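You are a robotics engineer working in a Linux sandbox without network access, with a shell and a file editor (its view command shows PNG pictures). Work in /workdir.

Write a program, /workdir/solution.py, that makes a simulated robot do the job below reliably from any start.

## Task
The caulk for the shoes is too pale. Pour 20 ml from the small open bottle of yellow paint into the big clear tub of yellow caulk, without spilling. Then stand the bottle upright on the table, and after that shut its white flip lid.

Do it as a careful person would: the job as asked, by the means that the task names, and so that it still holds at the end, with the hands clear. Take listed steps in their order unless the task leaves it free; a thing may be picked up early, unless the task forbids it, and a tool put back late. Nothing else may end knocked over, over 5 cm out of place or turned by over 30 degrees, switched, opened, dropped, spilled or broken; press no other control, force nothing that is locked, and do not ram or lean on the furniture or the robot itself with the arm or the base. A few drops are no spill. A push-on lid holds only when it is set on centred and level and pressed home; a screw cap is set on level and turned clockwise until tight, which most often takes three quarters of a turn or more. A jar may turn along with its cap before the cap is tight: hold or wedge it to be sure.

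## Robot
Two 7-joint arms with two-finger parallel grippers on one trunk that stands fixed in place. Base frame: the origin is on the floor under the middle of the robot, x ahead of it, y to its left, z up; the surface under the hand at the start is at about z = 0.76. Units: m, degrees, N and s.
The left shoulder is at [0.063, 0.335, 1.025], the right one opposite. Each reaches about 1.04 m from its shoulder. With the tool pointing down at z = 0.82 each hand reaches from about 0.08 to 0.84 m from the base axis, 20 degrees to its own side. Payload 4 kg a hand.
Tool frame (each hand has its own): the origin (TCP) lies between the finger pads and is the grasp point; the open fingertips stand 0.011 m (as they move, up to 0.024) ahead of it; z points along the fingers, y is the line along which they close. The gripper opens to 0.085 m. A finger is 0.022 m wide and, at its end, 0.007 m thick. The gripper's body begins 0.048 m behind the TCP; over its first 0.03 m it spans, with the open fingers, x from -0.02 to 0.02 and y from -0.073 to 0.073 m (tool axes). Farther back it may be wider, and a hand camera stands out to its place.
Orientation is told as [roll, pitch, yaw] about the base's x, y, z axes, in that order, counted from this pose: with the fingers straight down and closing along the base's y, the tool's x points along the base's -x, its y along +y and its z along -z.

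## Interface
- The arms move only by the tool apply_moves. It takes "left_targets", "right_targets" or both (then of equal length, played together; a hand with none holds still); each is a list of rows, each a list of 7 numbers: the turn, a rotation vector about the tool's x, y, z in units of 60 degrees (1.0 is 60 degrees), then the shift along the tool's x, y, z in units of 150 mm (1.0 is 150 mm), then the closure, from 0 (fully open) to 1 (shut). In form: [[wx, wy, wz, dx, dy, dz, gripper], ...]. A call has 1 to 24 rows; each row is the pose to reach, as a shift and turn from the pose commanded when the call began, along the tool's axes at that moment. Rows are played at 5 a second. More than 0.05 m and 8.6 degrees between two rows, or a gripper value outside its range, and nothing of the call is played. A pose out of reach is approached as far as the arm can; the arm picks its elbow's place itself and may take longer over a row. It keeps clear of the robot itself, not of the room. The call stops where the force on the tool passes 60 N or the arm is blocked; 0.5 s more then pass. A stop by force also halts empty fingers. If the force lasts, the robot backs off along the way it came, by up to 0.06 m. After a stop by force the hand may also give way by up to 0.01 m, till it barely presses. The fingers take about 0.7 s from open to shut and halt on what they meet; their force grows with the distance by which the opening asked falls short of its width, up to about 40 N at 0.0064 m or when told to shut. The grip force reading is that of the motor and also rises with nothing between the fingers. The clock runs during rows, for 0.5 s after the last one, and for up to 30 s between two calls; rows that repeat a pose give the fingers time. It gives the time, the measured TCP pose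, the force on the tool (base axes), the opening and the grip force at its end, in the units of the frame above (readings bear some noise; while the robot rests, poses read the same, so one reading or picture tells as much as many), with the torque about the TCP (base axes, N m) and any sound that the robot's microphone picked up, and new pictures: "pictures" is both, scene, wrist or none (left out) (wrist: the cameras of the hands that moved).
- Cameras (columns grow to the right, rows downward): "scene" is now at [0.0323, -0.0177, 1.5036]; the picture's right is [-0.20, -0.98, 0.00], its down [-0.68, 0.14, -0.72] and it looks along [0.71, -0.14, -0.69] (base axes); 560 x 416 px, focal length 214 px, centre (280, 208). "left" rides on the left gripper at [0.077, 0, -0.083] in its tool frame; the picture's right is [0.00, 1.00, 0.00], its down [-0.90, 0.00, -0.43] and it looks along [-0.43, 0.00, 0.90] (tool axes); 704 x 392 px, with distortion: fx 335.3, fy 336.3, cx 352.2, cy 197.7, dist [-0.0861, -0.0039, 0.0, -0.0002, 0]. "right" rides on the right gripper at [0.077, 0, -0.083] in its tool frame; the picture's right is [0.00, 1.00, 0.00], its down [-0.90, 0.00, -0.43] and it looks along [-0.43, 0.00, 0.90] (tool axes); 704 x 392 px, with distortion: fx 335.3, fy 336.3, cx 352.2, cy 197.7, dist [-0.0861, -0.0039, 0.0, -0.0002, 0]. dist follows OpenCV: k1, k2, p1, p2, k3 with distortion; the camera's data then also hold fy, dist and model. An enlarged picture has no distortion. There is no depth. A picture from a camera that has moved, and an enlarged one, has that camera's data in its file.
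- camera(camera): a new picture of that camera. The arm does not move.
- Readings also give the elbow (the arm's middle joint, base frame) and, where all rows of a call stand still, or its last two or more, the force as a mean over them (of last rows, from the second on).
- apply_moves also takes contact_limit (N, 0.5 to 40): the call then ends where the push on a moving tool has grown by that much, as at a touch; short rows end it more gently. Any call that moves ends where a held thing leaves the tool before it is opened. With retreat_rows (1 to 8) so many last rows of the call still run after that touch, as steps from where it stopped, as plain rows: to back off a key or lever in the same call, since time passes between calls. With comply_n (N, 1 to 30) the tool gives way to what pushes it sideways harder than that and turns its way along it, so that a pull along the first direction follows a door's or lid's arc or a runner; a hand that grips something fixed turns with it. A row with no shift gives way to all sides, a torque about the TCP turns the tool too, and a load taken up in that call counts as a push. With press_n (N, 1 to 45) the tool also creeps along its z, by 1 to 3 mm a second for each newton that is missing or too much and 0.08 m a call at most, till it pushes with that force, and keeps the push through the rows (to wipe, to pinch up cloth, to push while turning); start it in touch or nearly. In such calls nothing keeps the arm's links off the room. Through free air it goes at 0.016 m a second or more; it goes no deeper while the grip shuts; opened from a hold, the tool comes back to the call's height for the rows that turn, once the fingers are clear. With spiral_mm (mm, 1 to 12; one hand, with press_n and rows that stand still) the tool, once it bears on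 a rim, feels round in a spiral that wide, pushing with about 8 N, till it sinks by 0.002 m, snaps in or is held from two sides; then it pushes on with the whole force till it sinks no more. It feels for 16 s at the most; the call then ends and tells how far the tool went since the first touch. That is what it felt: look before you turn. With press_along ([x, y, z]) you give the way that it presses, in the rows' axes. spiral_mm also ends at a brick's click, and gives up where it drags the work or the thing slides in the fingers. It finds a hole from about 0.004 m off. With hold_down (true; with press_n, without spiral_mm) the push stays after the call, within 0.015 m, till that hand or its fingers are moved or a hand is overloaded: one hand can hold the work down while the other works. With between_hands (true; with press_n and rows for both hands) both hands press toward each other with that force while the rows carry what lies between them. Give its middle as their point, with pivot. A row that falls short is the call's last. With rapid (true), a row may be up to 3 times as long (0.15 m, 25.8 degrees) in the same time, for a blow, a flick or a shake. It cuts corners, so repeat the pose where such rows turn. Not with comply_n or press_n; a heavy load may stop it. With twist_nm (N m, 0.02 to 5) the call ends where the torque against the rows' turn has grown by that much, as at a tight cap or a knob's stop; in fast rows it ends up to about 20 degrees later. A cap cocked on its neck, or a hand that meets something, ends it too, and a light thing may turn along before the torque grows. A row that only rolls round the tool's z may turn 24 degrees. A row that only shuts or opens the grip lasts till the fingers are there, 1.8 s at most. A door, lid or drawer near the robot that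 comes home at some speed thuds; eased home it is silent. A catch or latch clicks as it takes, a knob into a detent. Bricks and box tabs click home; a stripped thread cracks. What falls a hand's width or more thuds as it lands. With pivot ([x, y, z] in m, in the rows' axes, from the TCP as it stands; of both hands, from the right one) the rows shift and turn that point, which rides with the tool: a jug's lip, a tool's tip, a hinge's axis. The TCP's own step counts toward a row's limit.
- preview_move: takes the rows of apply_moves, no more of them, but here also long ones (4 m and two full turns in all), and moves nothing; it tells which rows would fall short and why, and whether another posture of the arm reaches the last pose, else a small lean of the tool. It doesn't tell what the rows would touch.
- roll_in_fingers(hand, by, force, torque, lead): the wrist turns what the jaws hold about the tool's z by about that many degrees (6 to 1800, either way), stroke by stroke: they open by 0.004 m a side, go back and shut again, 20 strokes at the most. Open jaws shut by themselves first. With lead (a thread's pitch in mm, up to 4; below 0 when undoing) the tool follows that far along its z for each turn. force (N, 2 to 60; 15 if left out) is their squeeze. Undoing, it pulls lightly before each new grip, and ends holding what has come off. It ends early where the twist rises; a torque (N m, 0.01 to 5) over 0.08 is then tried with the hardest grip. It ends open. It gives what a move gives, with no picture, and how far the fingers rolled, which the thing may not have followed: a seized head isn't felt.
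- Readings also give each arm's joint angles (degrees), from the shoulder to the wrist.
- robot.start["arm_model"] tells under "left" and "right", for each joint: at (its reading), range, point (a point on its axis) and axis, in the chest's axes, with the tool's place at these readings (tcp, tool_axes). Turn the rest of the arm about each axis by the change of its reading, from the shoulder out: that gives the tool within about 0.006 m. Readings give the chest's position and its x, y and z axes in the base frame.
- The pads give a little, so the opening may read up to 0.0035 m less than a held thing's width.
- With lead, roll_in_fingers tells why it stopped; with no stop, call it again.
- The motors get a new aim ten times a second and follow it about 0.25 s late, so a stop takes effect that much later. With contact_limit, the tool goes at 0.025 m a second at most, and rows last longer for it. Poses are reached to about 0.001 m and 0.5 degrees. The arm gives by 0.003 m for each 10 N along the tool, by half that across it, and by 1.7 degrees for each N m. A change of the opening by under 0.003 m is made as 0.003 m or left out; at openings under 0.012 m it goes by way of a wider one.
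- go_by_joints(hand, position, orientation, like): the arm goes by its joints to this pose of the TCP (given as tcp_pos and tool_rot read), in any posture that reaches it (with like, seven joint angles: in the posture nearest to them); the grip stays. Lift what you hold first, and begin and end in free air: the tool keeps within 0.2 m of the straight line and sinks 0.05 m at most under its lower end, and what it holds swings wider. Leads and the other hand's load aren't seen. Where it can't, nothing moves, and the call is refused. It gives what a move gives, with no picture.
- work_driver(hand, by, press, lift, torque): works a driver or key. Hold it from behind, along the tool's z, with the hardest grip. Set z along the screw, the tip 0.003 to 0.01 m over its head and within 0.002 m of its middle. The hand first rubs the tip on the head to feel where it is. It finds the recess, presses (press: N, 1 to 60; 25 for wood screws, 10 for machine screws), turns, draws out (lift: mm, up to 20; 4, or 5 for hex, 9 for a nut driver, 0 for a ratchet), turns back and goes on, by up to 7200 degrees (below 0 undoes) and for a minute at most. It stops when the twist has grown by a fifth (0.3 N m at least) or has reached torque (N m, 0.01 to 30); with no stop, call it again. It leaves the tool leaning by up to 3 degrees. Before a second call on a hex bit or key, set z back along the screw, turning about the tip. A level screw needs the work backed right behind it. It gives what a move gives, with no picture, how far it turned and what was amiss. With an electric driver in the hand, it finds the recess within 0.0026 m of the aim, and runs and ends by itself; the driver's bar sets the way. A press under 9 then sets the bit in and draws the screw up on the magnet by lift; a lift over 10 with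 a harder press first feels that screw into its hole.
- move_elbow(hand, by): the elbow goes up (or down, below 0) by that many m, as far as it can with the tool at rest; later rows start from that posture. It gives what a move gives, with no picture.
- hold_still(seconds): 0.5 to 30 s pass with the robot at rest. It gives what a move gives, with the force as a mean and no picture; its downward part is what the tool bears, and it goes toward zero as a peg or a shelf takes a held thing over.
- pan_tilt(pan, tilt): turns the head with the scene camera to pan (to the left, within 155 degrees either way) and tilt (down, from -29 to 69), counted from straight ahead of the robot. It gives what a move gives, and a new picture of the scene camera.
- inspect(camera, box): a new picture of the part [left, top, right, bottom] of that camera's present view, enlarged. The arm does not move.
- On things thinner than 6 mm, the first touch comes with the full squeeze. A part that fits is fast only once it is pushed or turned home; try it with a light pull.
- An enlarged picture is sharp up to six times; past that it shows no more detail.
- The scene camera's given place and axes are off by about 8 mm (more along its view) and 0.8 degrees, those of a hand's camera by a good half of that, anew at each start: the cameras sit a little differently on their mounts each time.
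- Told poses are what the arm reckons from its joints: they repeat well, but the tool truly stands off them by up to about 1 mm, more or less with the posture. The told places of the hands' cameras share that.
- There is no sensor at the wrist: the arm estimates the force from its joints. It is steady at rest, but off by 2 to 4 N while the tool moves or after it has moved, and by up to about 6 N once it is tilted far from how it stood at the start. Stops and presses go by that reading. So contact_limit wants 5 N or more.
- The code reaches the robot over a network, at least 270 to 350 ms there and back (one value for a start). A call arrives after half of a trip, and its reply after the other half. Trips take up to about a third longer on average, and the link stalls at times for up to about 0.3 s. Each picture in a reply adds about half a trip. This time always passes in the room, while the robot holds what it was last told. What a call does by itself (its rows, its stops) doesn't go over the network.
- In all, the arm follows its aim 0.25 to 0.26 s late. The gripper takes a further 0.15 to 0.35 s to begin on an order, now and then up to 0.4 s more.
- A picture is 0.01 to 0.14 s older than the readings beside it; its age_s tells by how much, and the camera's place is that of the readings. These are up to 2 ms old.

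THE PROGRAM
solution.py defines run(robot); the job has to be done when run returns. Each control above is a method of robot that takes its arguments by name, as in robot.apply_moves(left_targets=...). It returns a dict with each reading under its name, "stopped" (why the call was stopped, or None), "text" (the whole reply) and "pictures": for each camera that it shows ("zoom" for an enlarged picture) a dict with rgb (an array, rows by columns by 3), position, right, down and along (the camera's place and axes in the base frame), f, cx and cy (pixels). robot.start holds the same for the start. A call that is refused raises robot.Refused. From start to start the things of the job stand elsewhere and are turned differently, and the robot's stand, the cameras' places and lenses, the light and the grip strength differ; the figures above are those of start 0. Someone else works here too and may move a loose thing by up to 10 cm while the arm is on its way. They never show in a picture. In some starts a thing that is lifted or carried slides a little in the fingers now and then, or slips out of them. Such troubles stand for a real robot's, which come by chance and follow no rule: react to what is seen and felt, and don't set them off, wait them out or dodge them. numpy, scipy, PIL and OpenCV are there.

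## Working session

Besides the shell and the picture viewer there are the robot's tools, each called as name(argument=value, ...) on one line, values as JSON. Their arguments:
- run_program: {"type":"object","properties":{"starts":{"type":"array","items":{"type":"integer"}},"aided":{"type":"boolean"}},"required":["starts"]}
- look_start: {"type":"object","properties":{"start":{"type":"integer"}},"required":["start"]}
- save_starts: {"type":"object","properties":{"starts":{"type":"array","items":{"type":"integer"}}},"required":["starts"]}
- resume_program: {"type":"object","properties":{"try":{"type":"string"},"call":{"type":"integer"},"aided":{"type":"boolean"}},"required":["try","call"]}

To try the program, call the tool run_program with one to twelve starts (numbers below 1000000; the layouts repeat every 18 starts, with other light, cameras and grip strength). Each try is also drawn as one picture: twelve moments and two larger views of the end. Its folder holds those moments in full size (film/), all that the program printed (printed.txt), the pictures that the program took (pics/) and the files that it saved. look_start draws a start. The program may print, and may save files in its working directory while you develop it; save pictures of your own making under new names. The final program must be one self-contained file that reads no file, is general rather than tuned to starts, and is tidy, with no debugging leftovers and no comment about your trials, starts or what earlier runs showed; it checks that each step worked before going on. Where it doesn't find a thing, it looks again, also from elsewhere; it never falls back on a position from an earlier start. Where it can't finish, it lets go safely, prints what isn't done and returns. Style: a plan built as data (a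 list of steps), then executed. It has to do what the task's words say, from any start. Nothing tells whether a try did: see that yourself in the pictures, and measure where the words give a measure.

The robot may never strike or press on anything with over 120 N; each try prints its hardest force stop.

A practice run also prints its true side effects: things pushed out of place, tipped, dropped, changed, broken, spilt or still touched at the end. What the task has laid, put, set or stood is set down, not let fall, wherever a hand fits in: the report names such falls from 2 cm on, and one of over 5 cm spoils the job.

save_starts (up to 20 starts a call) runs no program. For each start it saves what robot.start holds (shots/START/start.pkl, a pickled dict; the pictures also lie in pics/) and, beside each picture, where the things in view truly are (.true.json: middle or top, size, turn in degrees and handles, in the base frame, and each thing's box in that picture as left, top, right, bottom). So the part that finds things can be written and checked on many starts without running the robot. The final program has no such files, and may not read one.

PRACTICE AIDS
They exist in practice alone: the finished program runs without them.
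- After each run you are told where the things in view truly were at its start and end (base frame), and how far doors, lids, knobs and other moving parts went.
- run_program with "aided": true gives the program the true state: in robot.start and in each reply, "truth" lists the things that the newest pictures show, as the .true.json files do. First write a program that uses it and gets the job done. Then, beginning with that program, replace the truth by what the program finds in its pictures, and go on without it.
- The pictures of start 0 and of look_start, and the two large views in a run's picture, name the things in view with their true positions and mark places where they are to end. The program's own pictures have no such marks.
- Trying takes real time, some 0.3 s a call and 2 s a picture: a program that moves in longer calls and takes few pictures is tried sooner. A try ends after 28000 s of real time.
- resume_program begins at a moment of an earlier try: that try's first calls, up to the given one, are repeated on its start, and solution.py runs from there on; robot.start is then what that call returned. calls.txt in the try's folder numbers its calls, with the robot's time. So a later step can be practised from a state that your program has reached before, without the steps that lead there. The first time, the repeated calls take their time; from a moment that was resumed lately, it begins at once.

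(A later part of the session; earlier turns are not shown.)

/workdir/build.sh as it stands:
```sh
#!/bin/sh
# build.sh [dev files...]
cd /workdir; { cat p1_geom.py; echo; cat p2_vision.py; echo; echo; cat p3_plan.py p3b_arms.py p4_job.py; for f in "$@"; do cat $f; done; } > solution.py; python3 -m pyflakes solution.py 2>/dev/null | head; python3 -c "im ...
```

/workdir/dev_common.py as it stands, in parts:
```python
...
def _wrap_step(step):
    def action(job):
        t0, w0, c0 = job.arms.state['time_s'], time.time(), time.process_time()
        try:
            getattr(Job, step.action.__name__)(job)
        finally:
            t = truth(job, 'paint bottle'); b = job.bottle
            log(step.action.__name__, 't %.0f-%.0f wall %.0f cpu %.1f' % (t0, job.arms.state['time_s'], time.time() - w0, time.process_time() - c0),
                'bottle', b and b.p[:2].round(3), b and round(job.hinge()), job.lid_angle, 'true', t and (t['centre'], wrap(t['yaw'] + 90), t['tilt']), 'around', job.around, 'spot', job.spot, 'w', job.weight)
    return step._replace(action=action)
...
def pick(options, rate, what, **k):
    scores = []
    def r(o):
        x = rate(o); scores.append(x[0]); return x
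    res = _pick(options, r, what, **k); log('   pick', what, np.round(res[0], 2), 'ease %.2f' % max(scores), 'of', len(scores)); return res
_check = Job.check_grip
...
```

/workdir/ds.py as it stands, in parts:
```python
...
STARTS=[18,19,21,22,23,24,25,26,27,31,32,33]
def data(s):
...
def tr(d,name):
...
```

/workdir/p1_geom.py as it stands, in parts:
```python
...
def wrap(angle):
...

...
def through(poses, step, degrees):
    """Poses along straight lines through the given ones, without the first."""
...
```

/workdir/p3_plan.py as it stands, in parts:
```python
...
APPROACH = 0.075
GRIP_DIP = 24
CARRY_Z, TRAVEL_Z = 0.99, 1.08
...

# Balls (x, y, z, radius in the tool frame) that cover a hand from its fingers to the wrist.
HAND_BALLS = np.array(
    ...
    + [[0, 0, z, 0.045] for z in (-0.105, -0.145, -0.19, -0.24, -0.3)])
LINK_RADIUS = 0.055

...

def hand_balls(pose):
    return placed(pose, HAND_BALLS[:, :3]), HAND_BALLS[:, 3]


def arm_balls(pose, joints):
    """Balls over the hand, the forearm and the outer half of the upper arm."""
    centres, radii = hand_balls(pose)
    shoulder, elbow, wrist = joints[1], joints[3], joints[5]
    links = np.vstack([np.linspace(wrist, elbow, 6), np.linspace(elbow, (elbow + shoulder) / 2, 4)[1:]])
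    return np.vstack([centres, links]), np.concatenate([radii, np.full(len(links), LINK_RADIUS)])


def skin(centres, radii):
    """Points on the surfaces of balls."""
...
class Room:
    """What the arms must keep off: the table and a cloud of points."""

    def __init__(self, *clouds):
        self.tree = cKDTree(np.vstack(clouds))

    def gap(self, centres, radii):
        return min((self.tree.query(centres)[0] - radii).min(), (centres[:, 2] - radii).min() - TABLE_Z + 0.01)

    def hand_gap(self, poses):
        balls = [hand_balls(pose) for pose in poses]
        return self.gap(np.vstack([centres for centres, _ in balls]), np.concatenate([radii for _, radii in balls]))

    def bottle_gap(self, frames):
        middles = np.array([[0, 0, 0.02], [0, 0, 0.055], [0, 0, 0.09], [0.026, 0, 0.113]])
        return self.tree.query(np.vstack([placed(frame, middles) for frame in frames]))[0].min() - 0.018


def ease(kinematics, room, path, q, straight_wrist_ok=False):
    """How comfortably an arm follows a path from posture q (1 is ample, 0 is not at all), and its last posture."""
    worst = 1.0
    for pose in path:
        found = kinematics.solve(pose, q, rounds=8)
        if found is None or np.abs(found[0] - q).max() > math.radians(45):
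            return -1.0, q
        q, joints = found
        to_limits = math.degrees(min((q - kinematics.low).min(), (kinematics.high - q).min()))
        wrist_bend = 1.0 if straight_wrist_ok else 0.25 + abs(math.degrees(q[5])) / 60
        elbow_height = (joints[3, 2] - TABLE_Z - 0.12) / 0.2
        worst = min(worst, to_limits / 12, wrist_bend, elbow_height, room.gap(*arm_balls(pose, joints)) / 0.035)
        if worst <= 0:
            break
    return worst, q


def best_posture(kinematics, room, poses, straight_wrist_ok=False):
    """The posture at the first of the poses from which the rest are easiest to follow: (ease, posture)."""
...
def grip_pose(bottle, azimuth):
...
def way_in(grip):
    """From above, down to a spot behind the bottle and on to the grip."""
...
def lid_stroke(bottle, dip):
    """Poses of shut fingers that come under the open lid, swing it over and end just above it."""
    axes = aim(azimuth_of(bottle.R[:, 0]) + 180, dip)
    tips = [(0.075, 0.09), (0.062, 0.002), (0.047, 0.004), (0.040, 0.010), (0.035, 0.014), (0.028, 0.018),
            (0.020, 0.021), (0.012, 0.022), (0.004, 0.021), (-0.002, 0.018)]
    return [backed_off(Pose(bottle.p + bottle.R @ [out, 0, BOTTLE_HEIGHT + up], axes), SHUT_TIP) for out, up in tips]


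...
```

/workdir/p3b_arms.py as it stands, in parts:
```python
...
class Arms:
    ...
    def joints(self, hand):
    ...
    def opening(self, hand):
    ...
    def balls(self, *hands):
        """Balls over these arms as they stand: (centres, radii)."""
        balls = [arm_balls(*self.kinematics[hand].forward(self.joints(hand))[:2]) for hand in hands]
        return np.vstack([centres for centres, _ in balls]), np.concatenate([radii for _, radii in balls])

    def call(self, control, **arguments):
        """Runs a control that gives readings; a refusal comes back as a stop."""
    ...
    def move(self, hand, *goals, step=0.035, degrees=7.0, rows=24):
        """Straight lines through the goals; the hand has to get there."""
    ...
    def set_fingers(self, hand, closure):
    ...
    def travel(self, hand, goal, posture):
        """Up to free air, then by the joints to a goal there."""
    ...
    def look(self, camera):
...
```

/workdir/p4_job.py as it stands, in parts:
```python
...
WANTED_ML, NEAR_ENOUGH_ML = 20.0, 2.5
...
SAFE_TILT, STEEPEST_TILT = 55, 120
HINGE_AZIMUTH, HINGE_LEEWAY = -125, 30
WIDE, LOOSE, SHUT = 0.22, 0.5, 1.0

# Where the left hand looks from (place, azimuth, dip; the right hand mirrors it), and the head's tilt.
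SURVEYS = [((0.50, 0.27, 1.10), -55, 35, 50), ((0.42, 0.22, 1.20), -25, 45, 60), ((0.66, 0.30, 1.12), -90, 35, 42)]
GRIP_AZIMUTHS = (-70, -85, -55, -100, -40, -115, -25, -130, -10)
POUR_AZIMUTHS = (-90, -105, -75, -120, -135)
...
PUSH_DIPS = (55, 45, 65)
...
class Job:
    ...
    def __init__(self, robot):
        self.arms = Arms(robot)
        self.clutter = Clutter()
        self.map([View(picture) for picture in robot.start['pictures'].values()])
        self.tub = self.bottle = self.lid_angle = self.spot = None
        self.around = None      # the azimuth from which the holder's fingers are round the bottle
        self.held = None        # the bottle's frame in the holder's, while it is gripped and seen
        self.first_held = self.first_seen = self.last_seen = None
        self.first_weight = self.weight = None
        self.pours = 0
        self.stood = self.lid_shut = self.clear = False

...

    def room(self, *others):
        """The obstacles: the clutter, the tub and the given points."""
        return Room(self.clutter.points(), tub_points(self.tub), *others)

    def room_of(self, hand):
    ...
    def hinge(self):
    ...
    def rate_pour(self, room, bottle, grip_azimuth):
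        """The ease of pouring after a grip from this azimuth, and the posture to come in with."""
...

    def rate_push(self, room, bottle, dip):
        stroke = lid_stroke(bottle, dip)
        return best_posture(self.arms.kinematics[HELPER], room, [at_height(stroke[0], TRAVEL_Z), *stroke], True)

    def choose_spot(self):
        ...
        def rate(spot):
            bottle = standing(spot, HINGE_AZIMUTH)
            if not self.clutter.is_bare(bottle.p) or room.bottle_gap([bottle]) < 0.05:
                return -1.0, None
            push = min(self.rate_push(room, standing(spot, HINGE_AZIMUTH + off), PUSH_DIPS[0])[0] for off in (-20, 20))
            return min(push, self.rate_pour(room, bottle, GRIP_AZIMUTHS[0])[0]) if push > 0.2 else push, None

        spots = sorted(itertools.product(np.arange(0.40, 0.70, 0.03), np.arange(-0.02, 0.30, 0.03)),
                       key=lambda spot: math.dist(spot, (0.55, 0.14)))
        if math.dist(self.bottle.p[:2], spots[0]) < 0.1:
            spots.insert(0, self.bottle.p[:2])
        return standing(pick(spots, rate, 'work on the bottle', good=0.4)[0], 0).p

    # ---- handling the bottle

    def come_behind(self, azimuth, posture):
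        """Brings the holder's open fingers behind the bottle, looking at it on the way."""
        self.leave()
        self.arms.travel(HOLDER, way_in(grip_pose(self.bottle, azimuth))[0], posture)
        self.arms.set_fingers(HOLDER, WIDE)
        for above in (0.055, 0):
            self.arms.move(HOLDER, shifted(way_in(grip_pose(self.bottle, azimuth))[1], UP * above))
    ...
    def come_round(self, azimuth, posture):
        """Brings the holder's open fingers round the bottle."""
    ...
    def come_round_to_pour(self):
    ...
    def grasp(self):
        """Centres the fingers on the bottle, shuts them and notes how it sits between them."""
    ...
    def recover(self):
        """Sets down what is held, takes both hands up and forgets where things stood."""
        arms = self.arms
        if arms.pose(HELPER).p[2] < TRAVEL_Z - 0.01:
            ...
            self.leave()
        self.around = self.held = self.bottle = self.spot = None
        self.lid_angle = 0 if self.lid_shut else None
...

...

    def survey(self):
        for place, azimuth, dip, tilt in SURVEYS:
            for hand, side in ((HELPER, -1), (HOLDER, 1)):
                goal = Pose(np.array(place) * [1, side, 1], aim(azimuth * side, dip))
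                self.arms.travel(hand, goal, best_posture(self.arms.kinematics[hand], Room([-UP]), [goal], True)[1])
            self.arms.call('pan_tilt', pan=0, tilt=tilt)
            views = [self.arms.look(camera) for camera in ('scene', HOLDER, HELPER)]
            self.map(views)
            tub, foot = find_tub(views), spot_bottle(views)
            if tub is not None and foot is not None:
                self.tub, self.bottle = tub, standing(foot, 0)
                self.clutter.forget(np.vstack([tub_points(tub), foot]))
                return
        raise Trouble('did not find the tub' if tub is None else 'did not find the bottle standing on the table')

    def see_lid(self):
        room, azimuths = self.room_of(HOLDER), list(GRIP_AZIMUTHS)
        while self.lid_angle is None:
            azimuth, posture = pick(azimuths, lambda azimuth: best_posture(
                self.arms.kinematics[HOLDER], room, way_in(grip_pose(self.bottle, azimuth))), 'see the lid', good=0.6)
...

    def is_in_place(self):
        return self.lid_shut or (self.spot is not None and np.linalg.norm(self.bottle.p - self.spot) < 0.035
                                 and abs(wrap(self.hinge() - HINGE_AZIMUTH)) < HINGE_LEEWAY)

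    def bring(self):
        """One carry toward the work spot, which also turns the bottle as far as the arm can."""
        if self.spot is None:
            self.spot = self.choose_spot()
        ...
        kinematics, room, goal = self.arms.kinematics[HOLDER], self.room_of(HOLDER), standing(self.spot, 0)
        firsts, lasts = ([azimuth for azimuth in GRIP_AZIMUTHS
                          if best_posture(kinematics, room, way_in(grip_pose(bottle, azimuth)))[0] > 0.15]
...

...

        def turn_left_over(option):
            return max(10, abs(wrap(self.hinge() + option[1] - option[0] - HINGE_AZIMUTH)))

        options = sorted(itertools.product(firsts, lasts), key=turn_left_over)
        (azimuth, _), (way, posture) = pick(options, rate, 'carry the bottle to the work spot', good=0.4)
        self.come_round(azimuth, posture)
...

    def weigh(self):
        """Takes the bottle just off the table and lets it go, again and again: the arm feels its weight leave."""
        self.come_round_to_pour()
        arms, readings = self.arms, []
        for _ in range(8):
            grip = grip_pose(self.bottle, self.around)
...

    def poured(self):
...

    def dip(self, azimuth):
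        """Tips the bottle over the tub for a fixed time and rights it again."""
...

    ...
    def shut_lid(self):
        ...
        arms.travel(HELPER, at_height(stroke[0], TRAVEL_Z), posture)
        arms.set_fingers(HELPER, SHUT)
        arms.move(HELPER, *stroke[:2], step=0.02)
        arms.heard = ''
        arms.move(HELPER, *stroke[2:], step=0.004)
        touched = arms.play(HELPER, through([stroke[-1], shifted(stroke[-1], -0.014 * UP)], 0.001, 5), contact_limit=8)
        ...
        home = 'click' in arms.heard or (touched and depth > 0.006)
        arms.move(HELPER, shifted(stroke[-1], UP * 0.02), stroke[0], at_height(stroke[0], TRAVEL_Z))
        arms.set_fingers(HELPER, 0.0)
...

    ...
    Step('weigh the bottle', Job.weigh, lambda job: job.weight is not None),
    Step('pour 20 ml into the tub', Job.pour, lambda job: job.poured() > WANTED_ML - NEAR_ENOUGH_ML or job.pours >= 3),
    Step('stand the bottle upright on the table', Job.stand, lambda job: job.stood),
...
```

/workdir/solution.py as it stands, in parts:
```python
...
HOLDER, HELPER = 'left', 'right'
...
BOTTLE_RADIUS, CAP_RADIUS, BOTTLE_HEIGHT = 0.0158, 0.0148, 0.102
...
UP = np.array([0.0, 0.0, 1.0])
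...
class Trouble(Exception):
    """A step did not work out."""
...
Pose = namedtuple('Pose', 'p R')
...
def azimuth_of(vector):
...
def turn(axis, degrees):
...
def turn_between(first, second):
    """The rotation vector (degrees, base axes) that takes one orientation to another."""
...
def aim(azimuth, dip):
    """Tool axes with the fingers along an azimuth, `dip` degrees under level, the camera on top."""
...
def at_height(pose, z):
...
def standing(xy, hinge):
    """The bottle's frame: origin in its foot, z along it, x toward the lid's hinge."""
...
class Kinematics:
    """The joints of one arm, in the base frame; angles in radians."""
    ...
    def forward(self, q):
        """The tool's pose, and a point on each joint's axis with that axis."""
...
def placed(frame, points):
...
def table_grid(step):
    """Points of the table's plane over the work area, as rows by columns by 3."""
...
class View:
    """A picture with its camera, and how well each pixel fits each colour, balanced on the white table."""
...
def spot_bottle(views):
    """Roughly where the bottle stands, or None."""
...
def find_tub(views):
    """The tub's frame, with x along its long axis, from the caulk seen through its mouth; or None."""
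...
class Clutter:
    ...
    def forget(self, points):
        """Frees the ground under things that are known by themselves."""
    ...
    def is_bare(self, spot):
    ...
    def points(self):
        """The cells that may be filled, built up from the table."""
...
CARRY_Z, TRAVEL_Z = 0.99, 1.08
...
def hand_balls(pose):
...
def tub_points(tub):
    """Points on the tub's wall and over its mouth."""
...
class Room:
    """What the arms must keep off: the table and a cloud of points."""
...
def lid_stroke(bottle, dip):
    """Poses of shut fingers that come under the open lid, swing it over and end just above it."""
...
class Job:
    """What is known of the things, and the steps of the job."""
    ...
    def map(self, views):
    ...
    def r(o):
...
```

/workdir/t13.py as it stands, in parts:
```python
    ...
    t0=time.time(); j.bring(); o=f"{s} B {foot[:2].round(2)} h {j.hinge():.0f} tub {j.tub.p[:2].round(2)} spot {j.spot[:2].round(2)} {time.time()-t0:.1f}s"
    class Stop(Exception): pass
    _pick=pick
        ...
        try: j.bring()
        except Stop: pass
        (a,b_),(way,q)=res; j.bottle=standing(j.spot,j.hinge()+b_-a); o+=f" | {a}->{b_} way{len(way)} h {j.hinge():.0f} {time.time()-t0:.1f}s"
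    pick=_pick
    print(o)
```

```bash
cd /workdir; python3 - <<'EOF'
s=open('p3_plan.py').read()
s=s.replace("GRIP_DIP = 24","GRIP_DIP = 30")
open('p3_plan.py','w').write(s)
s=open('p4_job.py').read()
s=s.replace("HINGE_AZIMUTH, HINGE_LEEWAY = -125, 30","HINGE_AZIMUTH, HINGE_LEEWAY = -135, 42")
s=s.replace("GRIP_AZIMUTHS = (-70, -85, -55, -100, -40, -115, -25, -130, -10)","GRIP_AZIMUTHS = (-70, -85, -55, -100, -40, -115, -25, -130, -10, 5, 20)")
s=s.replace("for off in (-20, 20))","for off in (-40, 40))").replace("return max(10, abs(wrap(","return max(15, abs(wrap(")
open('p4_job.py','w').write(s)
s=open('t13.py').read()
s=s.replace("        except Stop: pass\n","        except Stop: pass\n        except Trouble as e: o+=' TROUBLE'; break\n")
s=s.replace("    class Stop","    room=j.room_of('left'); o+=' '+str([(az,round(best_posture(j.arms.kinematics['left'],room,way_in(grip_pose(j.bottle,az)))[0],1),round(room.hand_gap(through(way_in(grip_pose(j.bottle,az)),0.02,9))*1000)) for az in (-40,-55,-70,-85,-100)]).replace(' ','')+' bg %.3f'%room.bottle_gap([j.bottle])\n    class Stop")
open('t13.py','w').write(s)
EOF
./build.sh dev_common.py dev_nopour.py; python3 t13.py | sed 's/np.float64//g'
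```

```text
18 B [0.72 0.07] h 106 tub [ 0.47 -0.15] spot [0.58 0.13] 21.2s [(-40,1.0,50),(-55,1.0,44),(-70,(0.5),15),(-85,-1.0,-12),(-100,-1.0,-4)] bg 0.118 | -70->20 way2 h -164 0.3s
19 B [ 0.8  -0.05] h -156 tub [ 0.48 -0.16] spot [0.43 0.13] 17.0s [(-40,0.7,50),(-55,1.0,50),(-70,1.0,42),(-85,-1.0,5),(-100,-1.0,-37)] bg 0.078 | -10->20 way2 h -126 0.4s
21 B [0.74 0.02] h 159 tub [0.58 0.01] spot [0.43 0.13] 7.7s [(-40,-1.0,-20),(-55,-1.0,-4),(-70,(0.3),12),(-85,-1.0,-2),(-100,-1.0,-38)] bg 0.035 | -70->20 way4 h -111 0.7sTraceback (most recent call last):
  File "/workdir/t13.py", line 11, in <module>
    t0=time.time(); j.bring(); o=f"{s} B {foot[:2].round(2)} h {j.hinge():.0f} tub {j.tub.p[:2].round(2)} spot {j.spot[:2].round(2)} {time.time()-t0:.1f}s"
                    ~~~~~~~^^
  File "<string>", line 954, in bring
  File "<string>", line 810, in choose_spot
  File "<string>", line 563, in pick
Trouble: found no safe way to work on the bottle
```

```bash
cd /workdir; cat > t14.py <<'EOF'
from ds import *
exec(open('solution.py').read().split('# ======== dev only')[0])
D=data(18); K=Kinematics(D['start_left']['state'],'right'); room=Room([-UP])
H=list(range(-55,-230,-20))
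print('hinge',H)
for xy in ((0.45,0.05),(0.45,0.18),(0.55,0.0),(0.55,0.13),(0.55,0.25),(0.65,0.0),(0.65,0.13)):
    o=''
    for h in H:
        o+=' '+'/'.join('%3.0f'%max(0,100*best_posture(K,room,[at_height(st[0],TRAVEL_Z),*st],True)[0]) for st in (lid_stroke(standing(xy,h),d) for d in (55,65)))
    print(xy,o)
class R: Refused=Exception
for s in (18,21,22,26):
    D=data(s); r=R(); r.start=dict(D['start_left']['state'],pictures={c:D['start_'+c]['pic'] for c in('scene','left','right')})
    j=Job(r); j.arms.state=D['survey_scene']['state']; V=[View(D['survey_'+c]['pic']) for c in('scene','left','right')]; j.map(V)
    j.tub=find_tub(V); foot=spot_bottle(V); j.bottle=standing(foot,0); j.clutter.forget(np.vstack([tub_points(j.tub),foot]))
    room=j.room_of('left'); o=''
    for az in (-55,-70,-85,-100):
        P=through(way_in(grip_pose(j.bottle,az)),0.02,9); best=None
        for p in P:
            c,rr=hand_balls(p); d,i=room.tree.query(c); k=(d-rr).argmin()
            if best is None or (d-rr)[k]<best[0]: best=((d-rr)[k],k,room.tree.data[i[k]])
        o+=f' |{az}: {best[0]*1000:.0f} ball{best[1]} {best[2].round(2)}'
    print(s,foot.round(2),o)
EOF
python3 t14.py
```

```text
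hinge [-55, -75, -95, -115, -135, -155, -175, -195, -215]
(0.45, 0.05)  100/100 100/100 100/100 100/100 100/100 100/100 100/100 100/100 100/100
(0.45, 0.18)  100/100 100/100 100/100 100/100 100/100 100/100 100/100 100/100   0/  0
(0.55, 0.0)   39/ 70 100/100 100/100 100/100 100/100 100/100 100/100 100/100 100/100
(0.55, 0.13)    0/  0 100/100 100/100 100/100 100/100 100/100 100/100 100/100   0/  0
(0.55, 0.25)    0/  0 100/  0 100/100 100/100 100/100 100/100 100/100   0/  0   0/  0
(0.65, 0.0)    0/  0  77/  0 100/100 100/100 100/100 100/100 100/100 100/100 100/100
(0.65, 0.13)    0/  0   0/  0 100/100 100/100 100/100 100/100 100/100 100/100   0/  0
18 [0.72 0.07 0.76]  |-55: 44 ball11 [0.67 0.28 0.87] |-70: 15 ball12 [0.67 0.28 0.87] |-85: -12 ball12 [0.71 0.31 0.91] |-100: -4 ball10 [0.76 0.25 0.87]
21 [0.74 0.02 0.76]  |-55: -4 ball5 [0.66 0.03 0.84] |-70: 12 ball5 [0.65 0.03 0.86] |-85: -2 ball12 [0.76 0.2  0.88] |-100: -38 ball14 [0.8  0.34 1.02]
22 [ 0.76 -0.04  0.76]  |-55: -8 ball5 [0.64 0.02 0.9 ] |-70: 20 ball5 [0.65 0.   0.87] |-85: 12 ball14 [0.77 0.32 1.02] |-100: -34 ball14 [0.82 0.29 1.02]
26 [ 0.74 -0.03  0.76]  |-55: 17 ball5 [0.6  0.01 0.9 ] |-70: 44 ball5 [ 0.61 -0.01  0.86] |-85: 35 ball14 [0.79 0.32 1.02] |-100: -27 ball14 [0.8  0.31 1.02]
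```

```bash
cd /workdir; python3 - <<'EOF'
s=open('p3_plan.py').read()
a=s.index('# Balls (x, y, z'); b=s.index('LINK_RADIUS =')
s=s[:a]+'''# Balls (x, y, z, radius in the tool frame) that cover a hand from the knuckles to the wrist.
PALM_BALLS = [[0, 0, -0.065, 0.025], [0.077, 0, -0.095, 0.026], [0.055, 0.025, -0.155, 0.028],
              [0.055, -0.025, -0.155, 0.028], *([0, 0, z, 0.045] for z in (-0.105, -0.145, -0.19, -0.24, -0.3))]
'''+s[b:]
a=s.index('def hand_balls('); b=s.index('    shoulder, elbow, wrist')
s=s[:a]+'''def hand_balls(pose, opening):
    finger = [(0.008 + opening / 2, 0.005, 0.014), (0.023 + opening / 3, -0.025, 0.018), (0.043 + opening / 8, -0.06, 0.022)]
    balls = np.array([[0, side * y, z, radius] for side in (-1, 1) for y, z, radius in finger] + PALM_BALLS)
    return placed(pose, balls[:, :3]), balls[:, 3]


def arm_balls(pose, joints, opening):
    """Balls over the hand, the forearm and the outer half of the upper arm."""
    centres, radii = hand_balls(pose, opening)
'''+s[b:]
s=s.replace('''    """What the arms must keep off: the table and a cloud of points."""

    def __init__(self, *clouds):
        self.tree = cKDTree(np.vstack(clouds))
''','''    """What an arm, its fingers so far open, must keep off: the table and clouds of points."""

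    def __init__(self, *clouds, opening=0.064):
        self.tree, self.opening = cKDTree(np.vstack(clouds)), opening
''')
s=s.replace("balls = [hand_balls(pose) for pose in poses]","balls = [hand_balls(pose, self.opening) for pose in poses]")
s=s.replace('''        worst = min(worst, to_limits / 12, wrist_bend, elbow_height, room.gap(*arm_balls(pose, joints)) / 0.035)''','''        gap = room.gap(*arm_balls(pose, joints, room.opening))
        worst = min(worst, to_limits / 12, wrist_bend, elbow_height, gap / 0.035)''')
open('p3_plan.py','w').write(s)
s=open('p3b_arms.py').read()
s=s.replace("arm_balls(*self.kinematics[hand].forward(self.joints(hand))[:2]) for","arm_balls(*self.kinematics[hand].forward(self.joints(hand))[:2], self.opening(hand)) for")
open('p3b_arms.py','w').write(s)

s=open('p4_job.py').read()
s=s.replace("HINGE_AZIMUTH, HINGE_LEEWAY = -135, 42\n","WORK_SPOT, WORK_RADIUS = (0.55, 0.12), 0.17\nHINGE_AZIMUTH, HINGE_LEEWAY = -140, 52\n")
a=s.index('# Where the left hand looks from'); b=s.index('GRIP_AZIMUTHS =')
s=s[:a]+'''# Where the hands look from (hand, place, azimuth, dip) and the head's tilt: a first round, and a second if need be.
SURVEYS = [
    ([(HELPER, (0.50, -0.27, 1.10), 55, 35), (HOLDER, (0.70, 0.42, 1.10), -85, 28), (HOLDER, (0.50, 0.27, 1.10), -55, 35)], 50),
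    ([(HELPER, (0.55, -0.15, 1.18), 30, 50), (HOLDER, (0.72, 0.20, 1.15), -75, 45), (HOLDER, (0.42, 0.22, 1.20), -25, 50)], 60),
]
'''+s[b:]
s=s.replace("self.tub = self.bottle = self.lid_angle = self.spot = None","self.tub = self.bottle = self.lid_angle = None")
s=s.replace("self.around = self.held = self.bottle = self.spot = None","self.around = self.held = self.bottle = None")
s=s.replace('''    def room(self, *others):
        """The obstacles: the clutter, the tub and the given points."""
        return Room(self.clutter.points(), tub_points(self.tub), *others)
''','''    def room(self, *others, **options):
        """The obstacles: the clutter, the tub and the given points."""
        return Room(self.clutter.points(), tub_points(self.tub), *others, **options)
''')
a=s.index('    def rate_push('); b=s.index('    # ---- handling the bottle')
s=s[:a]+'''    def rate_shutting(self, room, bottle):
        """The ease of shutting the lid, and how: the holder's azimuth and posture, the helper's dip and posture."""
        best = (-1.0, None)
        for azimuth in sorted(GRIP_AZIMUTHS[:4], key=lambda azimuth: abs(wrap(azimuth - azimuth_of(bottle.R[:, 0]) - 55))):
            grip = grip_pose(bottle, azimuth)
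            holding, posture = best_posture(self.arms.kinematics[HOLDER], room, way_in(grip))
            if holding > max(0, best[0]):
                beside = self.room(skin(*hand_balls(grip, 2 * BOTTLE_RADIUS)), opening=0)
                for dip in PUSH_DIPS:
                    pushing, push_posture = best_posture(self.arms.kinematics[HELPER], beside, lid_stroke(bottle, dip), True)
                    if min(holding, pushing) > best[0]:
                        best = (min(holding, pushing), (azimuth, posture, dip, push_posture))
                    if best[0] > 0.3:
                        return best
        return best

    def rate_place(self, room, bottle, leeway):
        """The ease of the work that is left with the bottle standing so, its hinge off by up to `leeway` degrees."""
        if (math.dist(bottle.p[:2], WORK_SPOT) > WORK_RADIUS or room.bottle_gap([bottle]) < 0.02
                or abs(wrap(azimuth_of(bottle.R[:, 0]) - HINGE_AZIMUTH)) > HINGE_LEEWAY - leeway):
            return -1.0
        worst = 1.0
        for off in {-leeway, leeway}:
            if worst > 0.1:
                worst = min(worst, self.rate_shutting(room, Pose(bottle.p, turn(UP, off) @ bottle.R))[0])
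        if worst > 0.1 and not self.has_poured():
            worst = min(worst, max(self.rate_pour(room, bottle, azimuth)[0] for azimuth in GRIP_AZIMUTHS[:2]))
        return worst

    def choose_place(self):
        """The frame, on bare table, at which the rest of the work is easy and that is soonest reached."""
        room = self.room()
        spots = [spot for spot in table_grid(0.04).reshape(-1, 3)
                 if math.dist(spot[:2], WORK_SPOT) < WORK_RADIUS - 0.02 and self.clutter.is_bare(spot)]

        def effort(place):
            return (math.dist(place.p[:2], WORK_SPOT) + 0.3 * np.linalg.norm(place.p - self.bottle.p)
                    + 0.001 * np.linalg.norm(turn_between(self.bottle.R, place.R)))

        places = [standing(spot, HINGE_AZIMUTH + off) for spot in spots for off in (-30, -15, 0, 15, 30)]
        return pick(sorted(places, key=effort), lambda place: (self.rate_place(room, place, 18), None),
                    'work on the bottle', good=0.3, least=0.1)[0]

'''+s[b:]
a=s.index('    def survey('); b=s.index('    def see_lid(')
s=s[:a]+'''    def survey(self):
        arms = self.arms
        for looks, tilt in SURVEYS:
            views = []
            for hand, place, azimuth, dip in looks:
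                goal = Pose(np.array(place), aim(azimuth, dip))
                arms.travel(hand, goal, best_posture(arms.kinematics[hand], Room([-UP]), [goal], True)[1])
                views.append(arms.look(hand))
                self.map(views[-1:])
            views.append(View(arms.call('pan_tilt', pan=0, tilt=tilt)['pictures']['scene']))
            self.map(views[-1:])
            tub, foot = find_tub(views), spot_bottle(views)
            if tub is not None and foot is not None:
                self.tub, self.bottle = tub, standing(foot, 0)
                self.clutter.forget(np.vstack([tub_points(tub), foot]))
                return
        raise Trouble('did not find the tub' if tub is None else 'did not find the bottle standing on the table')

'''+s[b:]
a=s.index('    def is_in_place('); b=s.index('        firsts, lasts =')
s=s[:a]+'''    def is_in_place(self):
        return self.lid_shut or self.rate_place(self.room(), self.bottle, 0 if self.first_weight else 10) > 0.1

    def bring(self):
        """One carry to a good place, which also turns the bottle as far toward it as the arm can."""
        kinematics, room, goal = self.arms.kinematics[HOLDER], self.room_of(HOLDER), self.choose_place()
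'''+s[b:]
s=s.replace("return max(15, abs(wrap(self.hinge() + option[1] - option[0] - HINGE_AZIMUTH)))","return max(8, abs(wrap(self.hinge() + option[1] - option[0] - azimuth_of(goal.R[:, 0]))))")
s=s.replace("'carry the bottle to the work spot', good=0.4)","'carry the bottle to a clear spot', good=0.3)")
s=s.replace('''    def dip(self, azimuth):''','''    def has_poured(self):
        return self.pours >= 3 or (self.weight is not None and self.poured() > WANTED_ML - NEAR_ENOUGH_ML)

    def dip(self, azimuth):''')
s=s.replace("lambda job: job.poured() > WANTED_ML - NEAR_ENOUGH_ML or job.pours >= 3)","Job.has_poured)")
a=s.index('        self.come_round_to_pour()\n        self.grasp()\n        room = self.room_of(HELPER)'); b=s.index('        arms.set_fingers(HELPER, SHUT)')
s=s[:a]+'''        score, how = self.rate_shutting(self.room_of(HOLDER), self.bottle)
        if score <= 0:
            raise Trouble('found no safe way to shut the lid')
        azimuth, posture, dip, push_posture = how
        self.come_round(azimuth, posture)
        self.grasp()
        stroke = lid_stroke(self.bottle, dip)
        arms.travel(HELPER, stroke[0], push_posture)
'''+s[b:]
s=s.replace("arms.move(HELPER, *stroke[:2], step=0.02)","arms.move(HELPER, *stroke[1:3], step=0.02)").replace("arms.move(HELPER, *stroke[2:], step=0.004)","arms.move(HELPER, *stroke[3:], step=0.004)")
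s=s.replace("stroke[0], at_height(stroke[0], TRAVEL_Z))","stroke[1], stroke[0])")
open('p4_job.py','w').write(s)
s=open('p3_plan.py').read()
s=s.replace("tips = [(0.075, 0.09), (0.062, 0.002),","tips = [(0.075, 0.2), (0.068, 0.06), (0.060, 0.002),")
open('p3_plan.py','w').write(s)
s=open('dev_common.py').read().replace(", 'spot', job.spot","").replace("np.round(res[0], 2),","(res[0].p.round(2), round(azimuth_of(res[0].R[:, 0]))) if isinstance(res[0], Pose) else res[0],")
open('dev_common.py','w').write(s)
EOF
cat > t13.py <<'EOF'
# offline planning check with the dataset's surveys
from ds import *
import time,sys
exec(open('solution.py').read().split('# ======== dev only')[0])
class R:
    Refused=Exception
class Stop(Exception): pass
_pick=pick; res={}
def pick(options,rate,what,**k):
    res[what[:4]]=_pick(options,rate,what,**k); return res[what[:4]]
for s in STARTS:
    D=data(s); r=R(); r.start=dict(D['start_left']['state'],pictures={c:D['start_'+c]['pic'] for c in('scene','left','right')})
    j=Job(r); j.arms.state=D['survey_scene']['state']; V=[View(D['survey_'+c]['pic']) for c in('scene','left','right')]; j.map(V)
    j.tub=find_tub(V); foot=spot_bottle(V); b=tr(D['ready'],'paint bottle'); j.bottle=standing(foot,b['yaw']+90); j.clutter.forget(np.vstack([tub_points(j.tub),foot])); j.lid_angle=128
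    o=f"{s} B {foot[:2].round(2)} h {j.hinge():.0f} tub {j.tub.p[:2].round(2)}"
    def come(az,q): raise Stop
    j.come_round=come
    for n in range(5):
        if j.is_in_place(): break
        t0=time.time()
        try: j.bring()
        except Stop: pass
        except Trouble as e: o+=f' TROUBLE {e}'; break
        (a,b_),(way,q)=res['carr']; g=res['work'][0]; j.bottle=standing(g.p,j.hinge()+b_-a); o+=f" | {g.p[:2].round(2)}{azimuth_of(g.R[:,0]):.0f} {a}->{b_} way{len(way)} h {j.hinge():.0f} {time.time()-t0:.1f}s"
    sc,how=j.rate_shutting(j.room(),j.bottle)
    print(o,'shut %.2f'%sc,how and (how[0],how[2]))
EOF
./build.sh dev_common.py dev_nopour.py; python3 t13.py | sed 's/np.float64//g'
```

```text
18 B [0.72 0.07] h 106 tub [ 0.47 -0.15] | [0.54 0.1 ]-155 -70->20 way2 h -164 3.8s shut 0.42 (-100, 45)
19 B [ 0.8  -0.05] h -156 tub [ 0.48 -0.16] | [0.54 0.1 ]-155 -70->-70 way2 h -156 1.0s shut 0.46 (-100, 45)
21 B [0.74 0.02] h 159 tub [0.58 0.01] TROUBLE found no safe way to work on the bottle shut -1.00 None
22 B [ 0.76 -0.04] h -115 tub [ 0.56 -0.03] TROUBLE found no safe way to carry the bottle to a clear spot shut -1.00 None
23 B [0.64 0.04] h 174 tub [ 0.5  -0.02] | [0.5  0.14]-155 -85->-55 way3 h -156 6.7s shut 0.52 (-100, 45)
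24 B [0.66 0.09] h -100 tub [0.36 0.01] | [0.54 0.1 ]-110 -55->-70 way2 h -115 1.0s shut 0.44 (-70, 55)
25 B [ 0.54 -0.  ] h -87 tub [0.35 0.03] | [0.54 0.14]-110 -85->-70 way2 h -72 2.3s | [0.54 0.14]-110 -55->-70 way2 h -87 1.1s | [0.54 0.14]-110 -55->-70 way2 h -102 1.1s shut 0.40 (-55, 55)
26 B [ 0.74 -0.03] h -35 tub [ 0.57 -0.05] | [0.54 0.14]-140 -55->-100 way2 h -80 5.4s | [0.54 0.14]-140 -55->-100 way2 h -125 4.2s shut 0.38 (-70, 55)
27 B [ 0.63 -0.08] h 84 tub [ 0.36 -0.11] | [0.54 0.1 ]-125 -100->20 way2 h -156 3.5s | [0.54 0.1 ]-125 -70->-55 way2 h -141 2.1s shut 0.34 (-70, 45)
31 B [ 0.8  -0.01] h -169 tub [0.47 0.08] | [0.66 0.06]-125 -70->-55 way2 h -154 17.5s shut 0.31 (-100, 55)
32 B [0.51 0.  ] h 90 tub [ 0.33 -0.1 ] | [0.54 0.1 ]-125 -115->20 way2 h -135 5.6s shut 0.44 (-70, 45)
33 B [0.69 0.02] h -129 tub [ 0.55 -0.05] | [0.54 0.14]-125 -85->-70 way4 h -114 1.6s shut 0.49 (-70, 55)
```

```bash
cd /workdir; sed -i 's/-130, -10, 5, 20)/-130, -10, 5)/' p4_job.py; cat >> dev_common.py <<'EOF'
_map = Job.map
MAPS = []
def map_(self, views):
    _map(self, views)
    MAPS.append(([v.camera for v in views], {k: v for k, v in self.arms.state.items() if k != 'pictures'}))
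    if len(MAPS) <= 5: pickle.dump(MAPS, open('maps.pkl', 'wb'))
Job.map = map_
EOF
./build.sh dev_common.py dev_nopour.py
```

```text
(no output)
```

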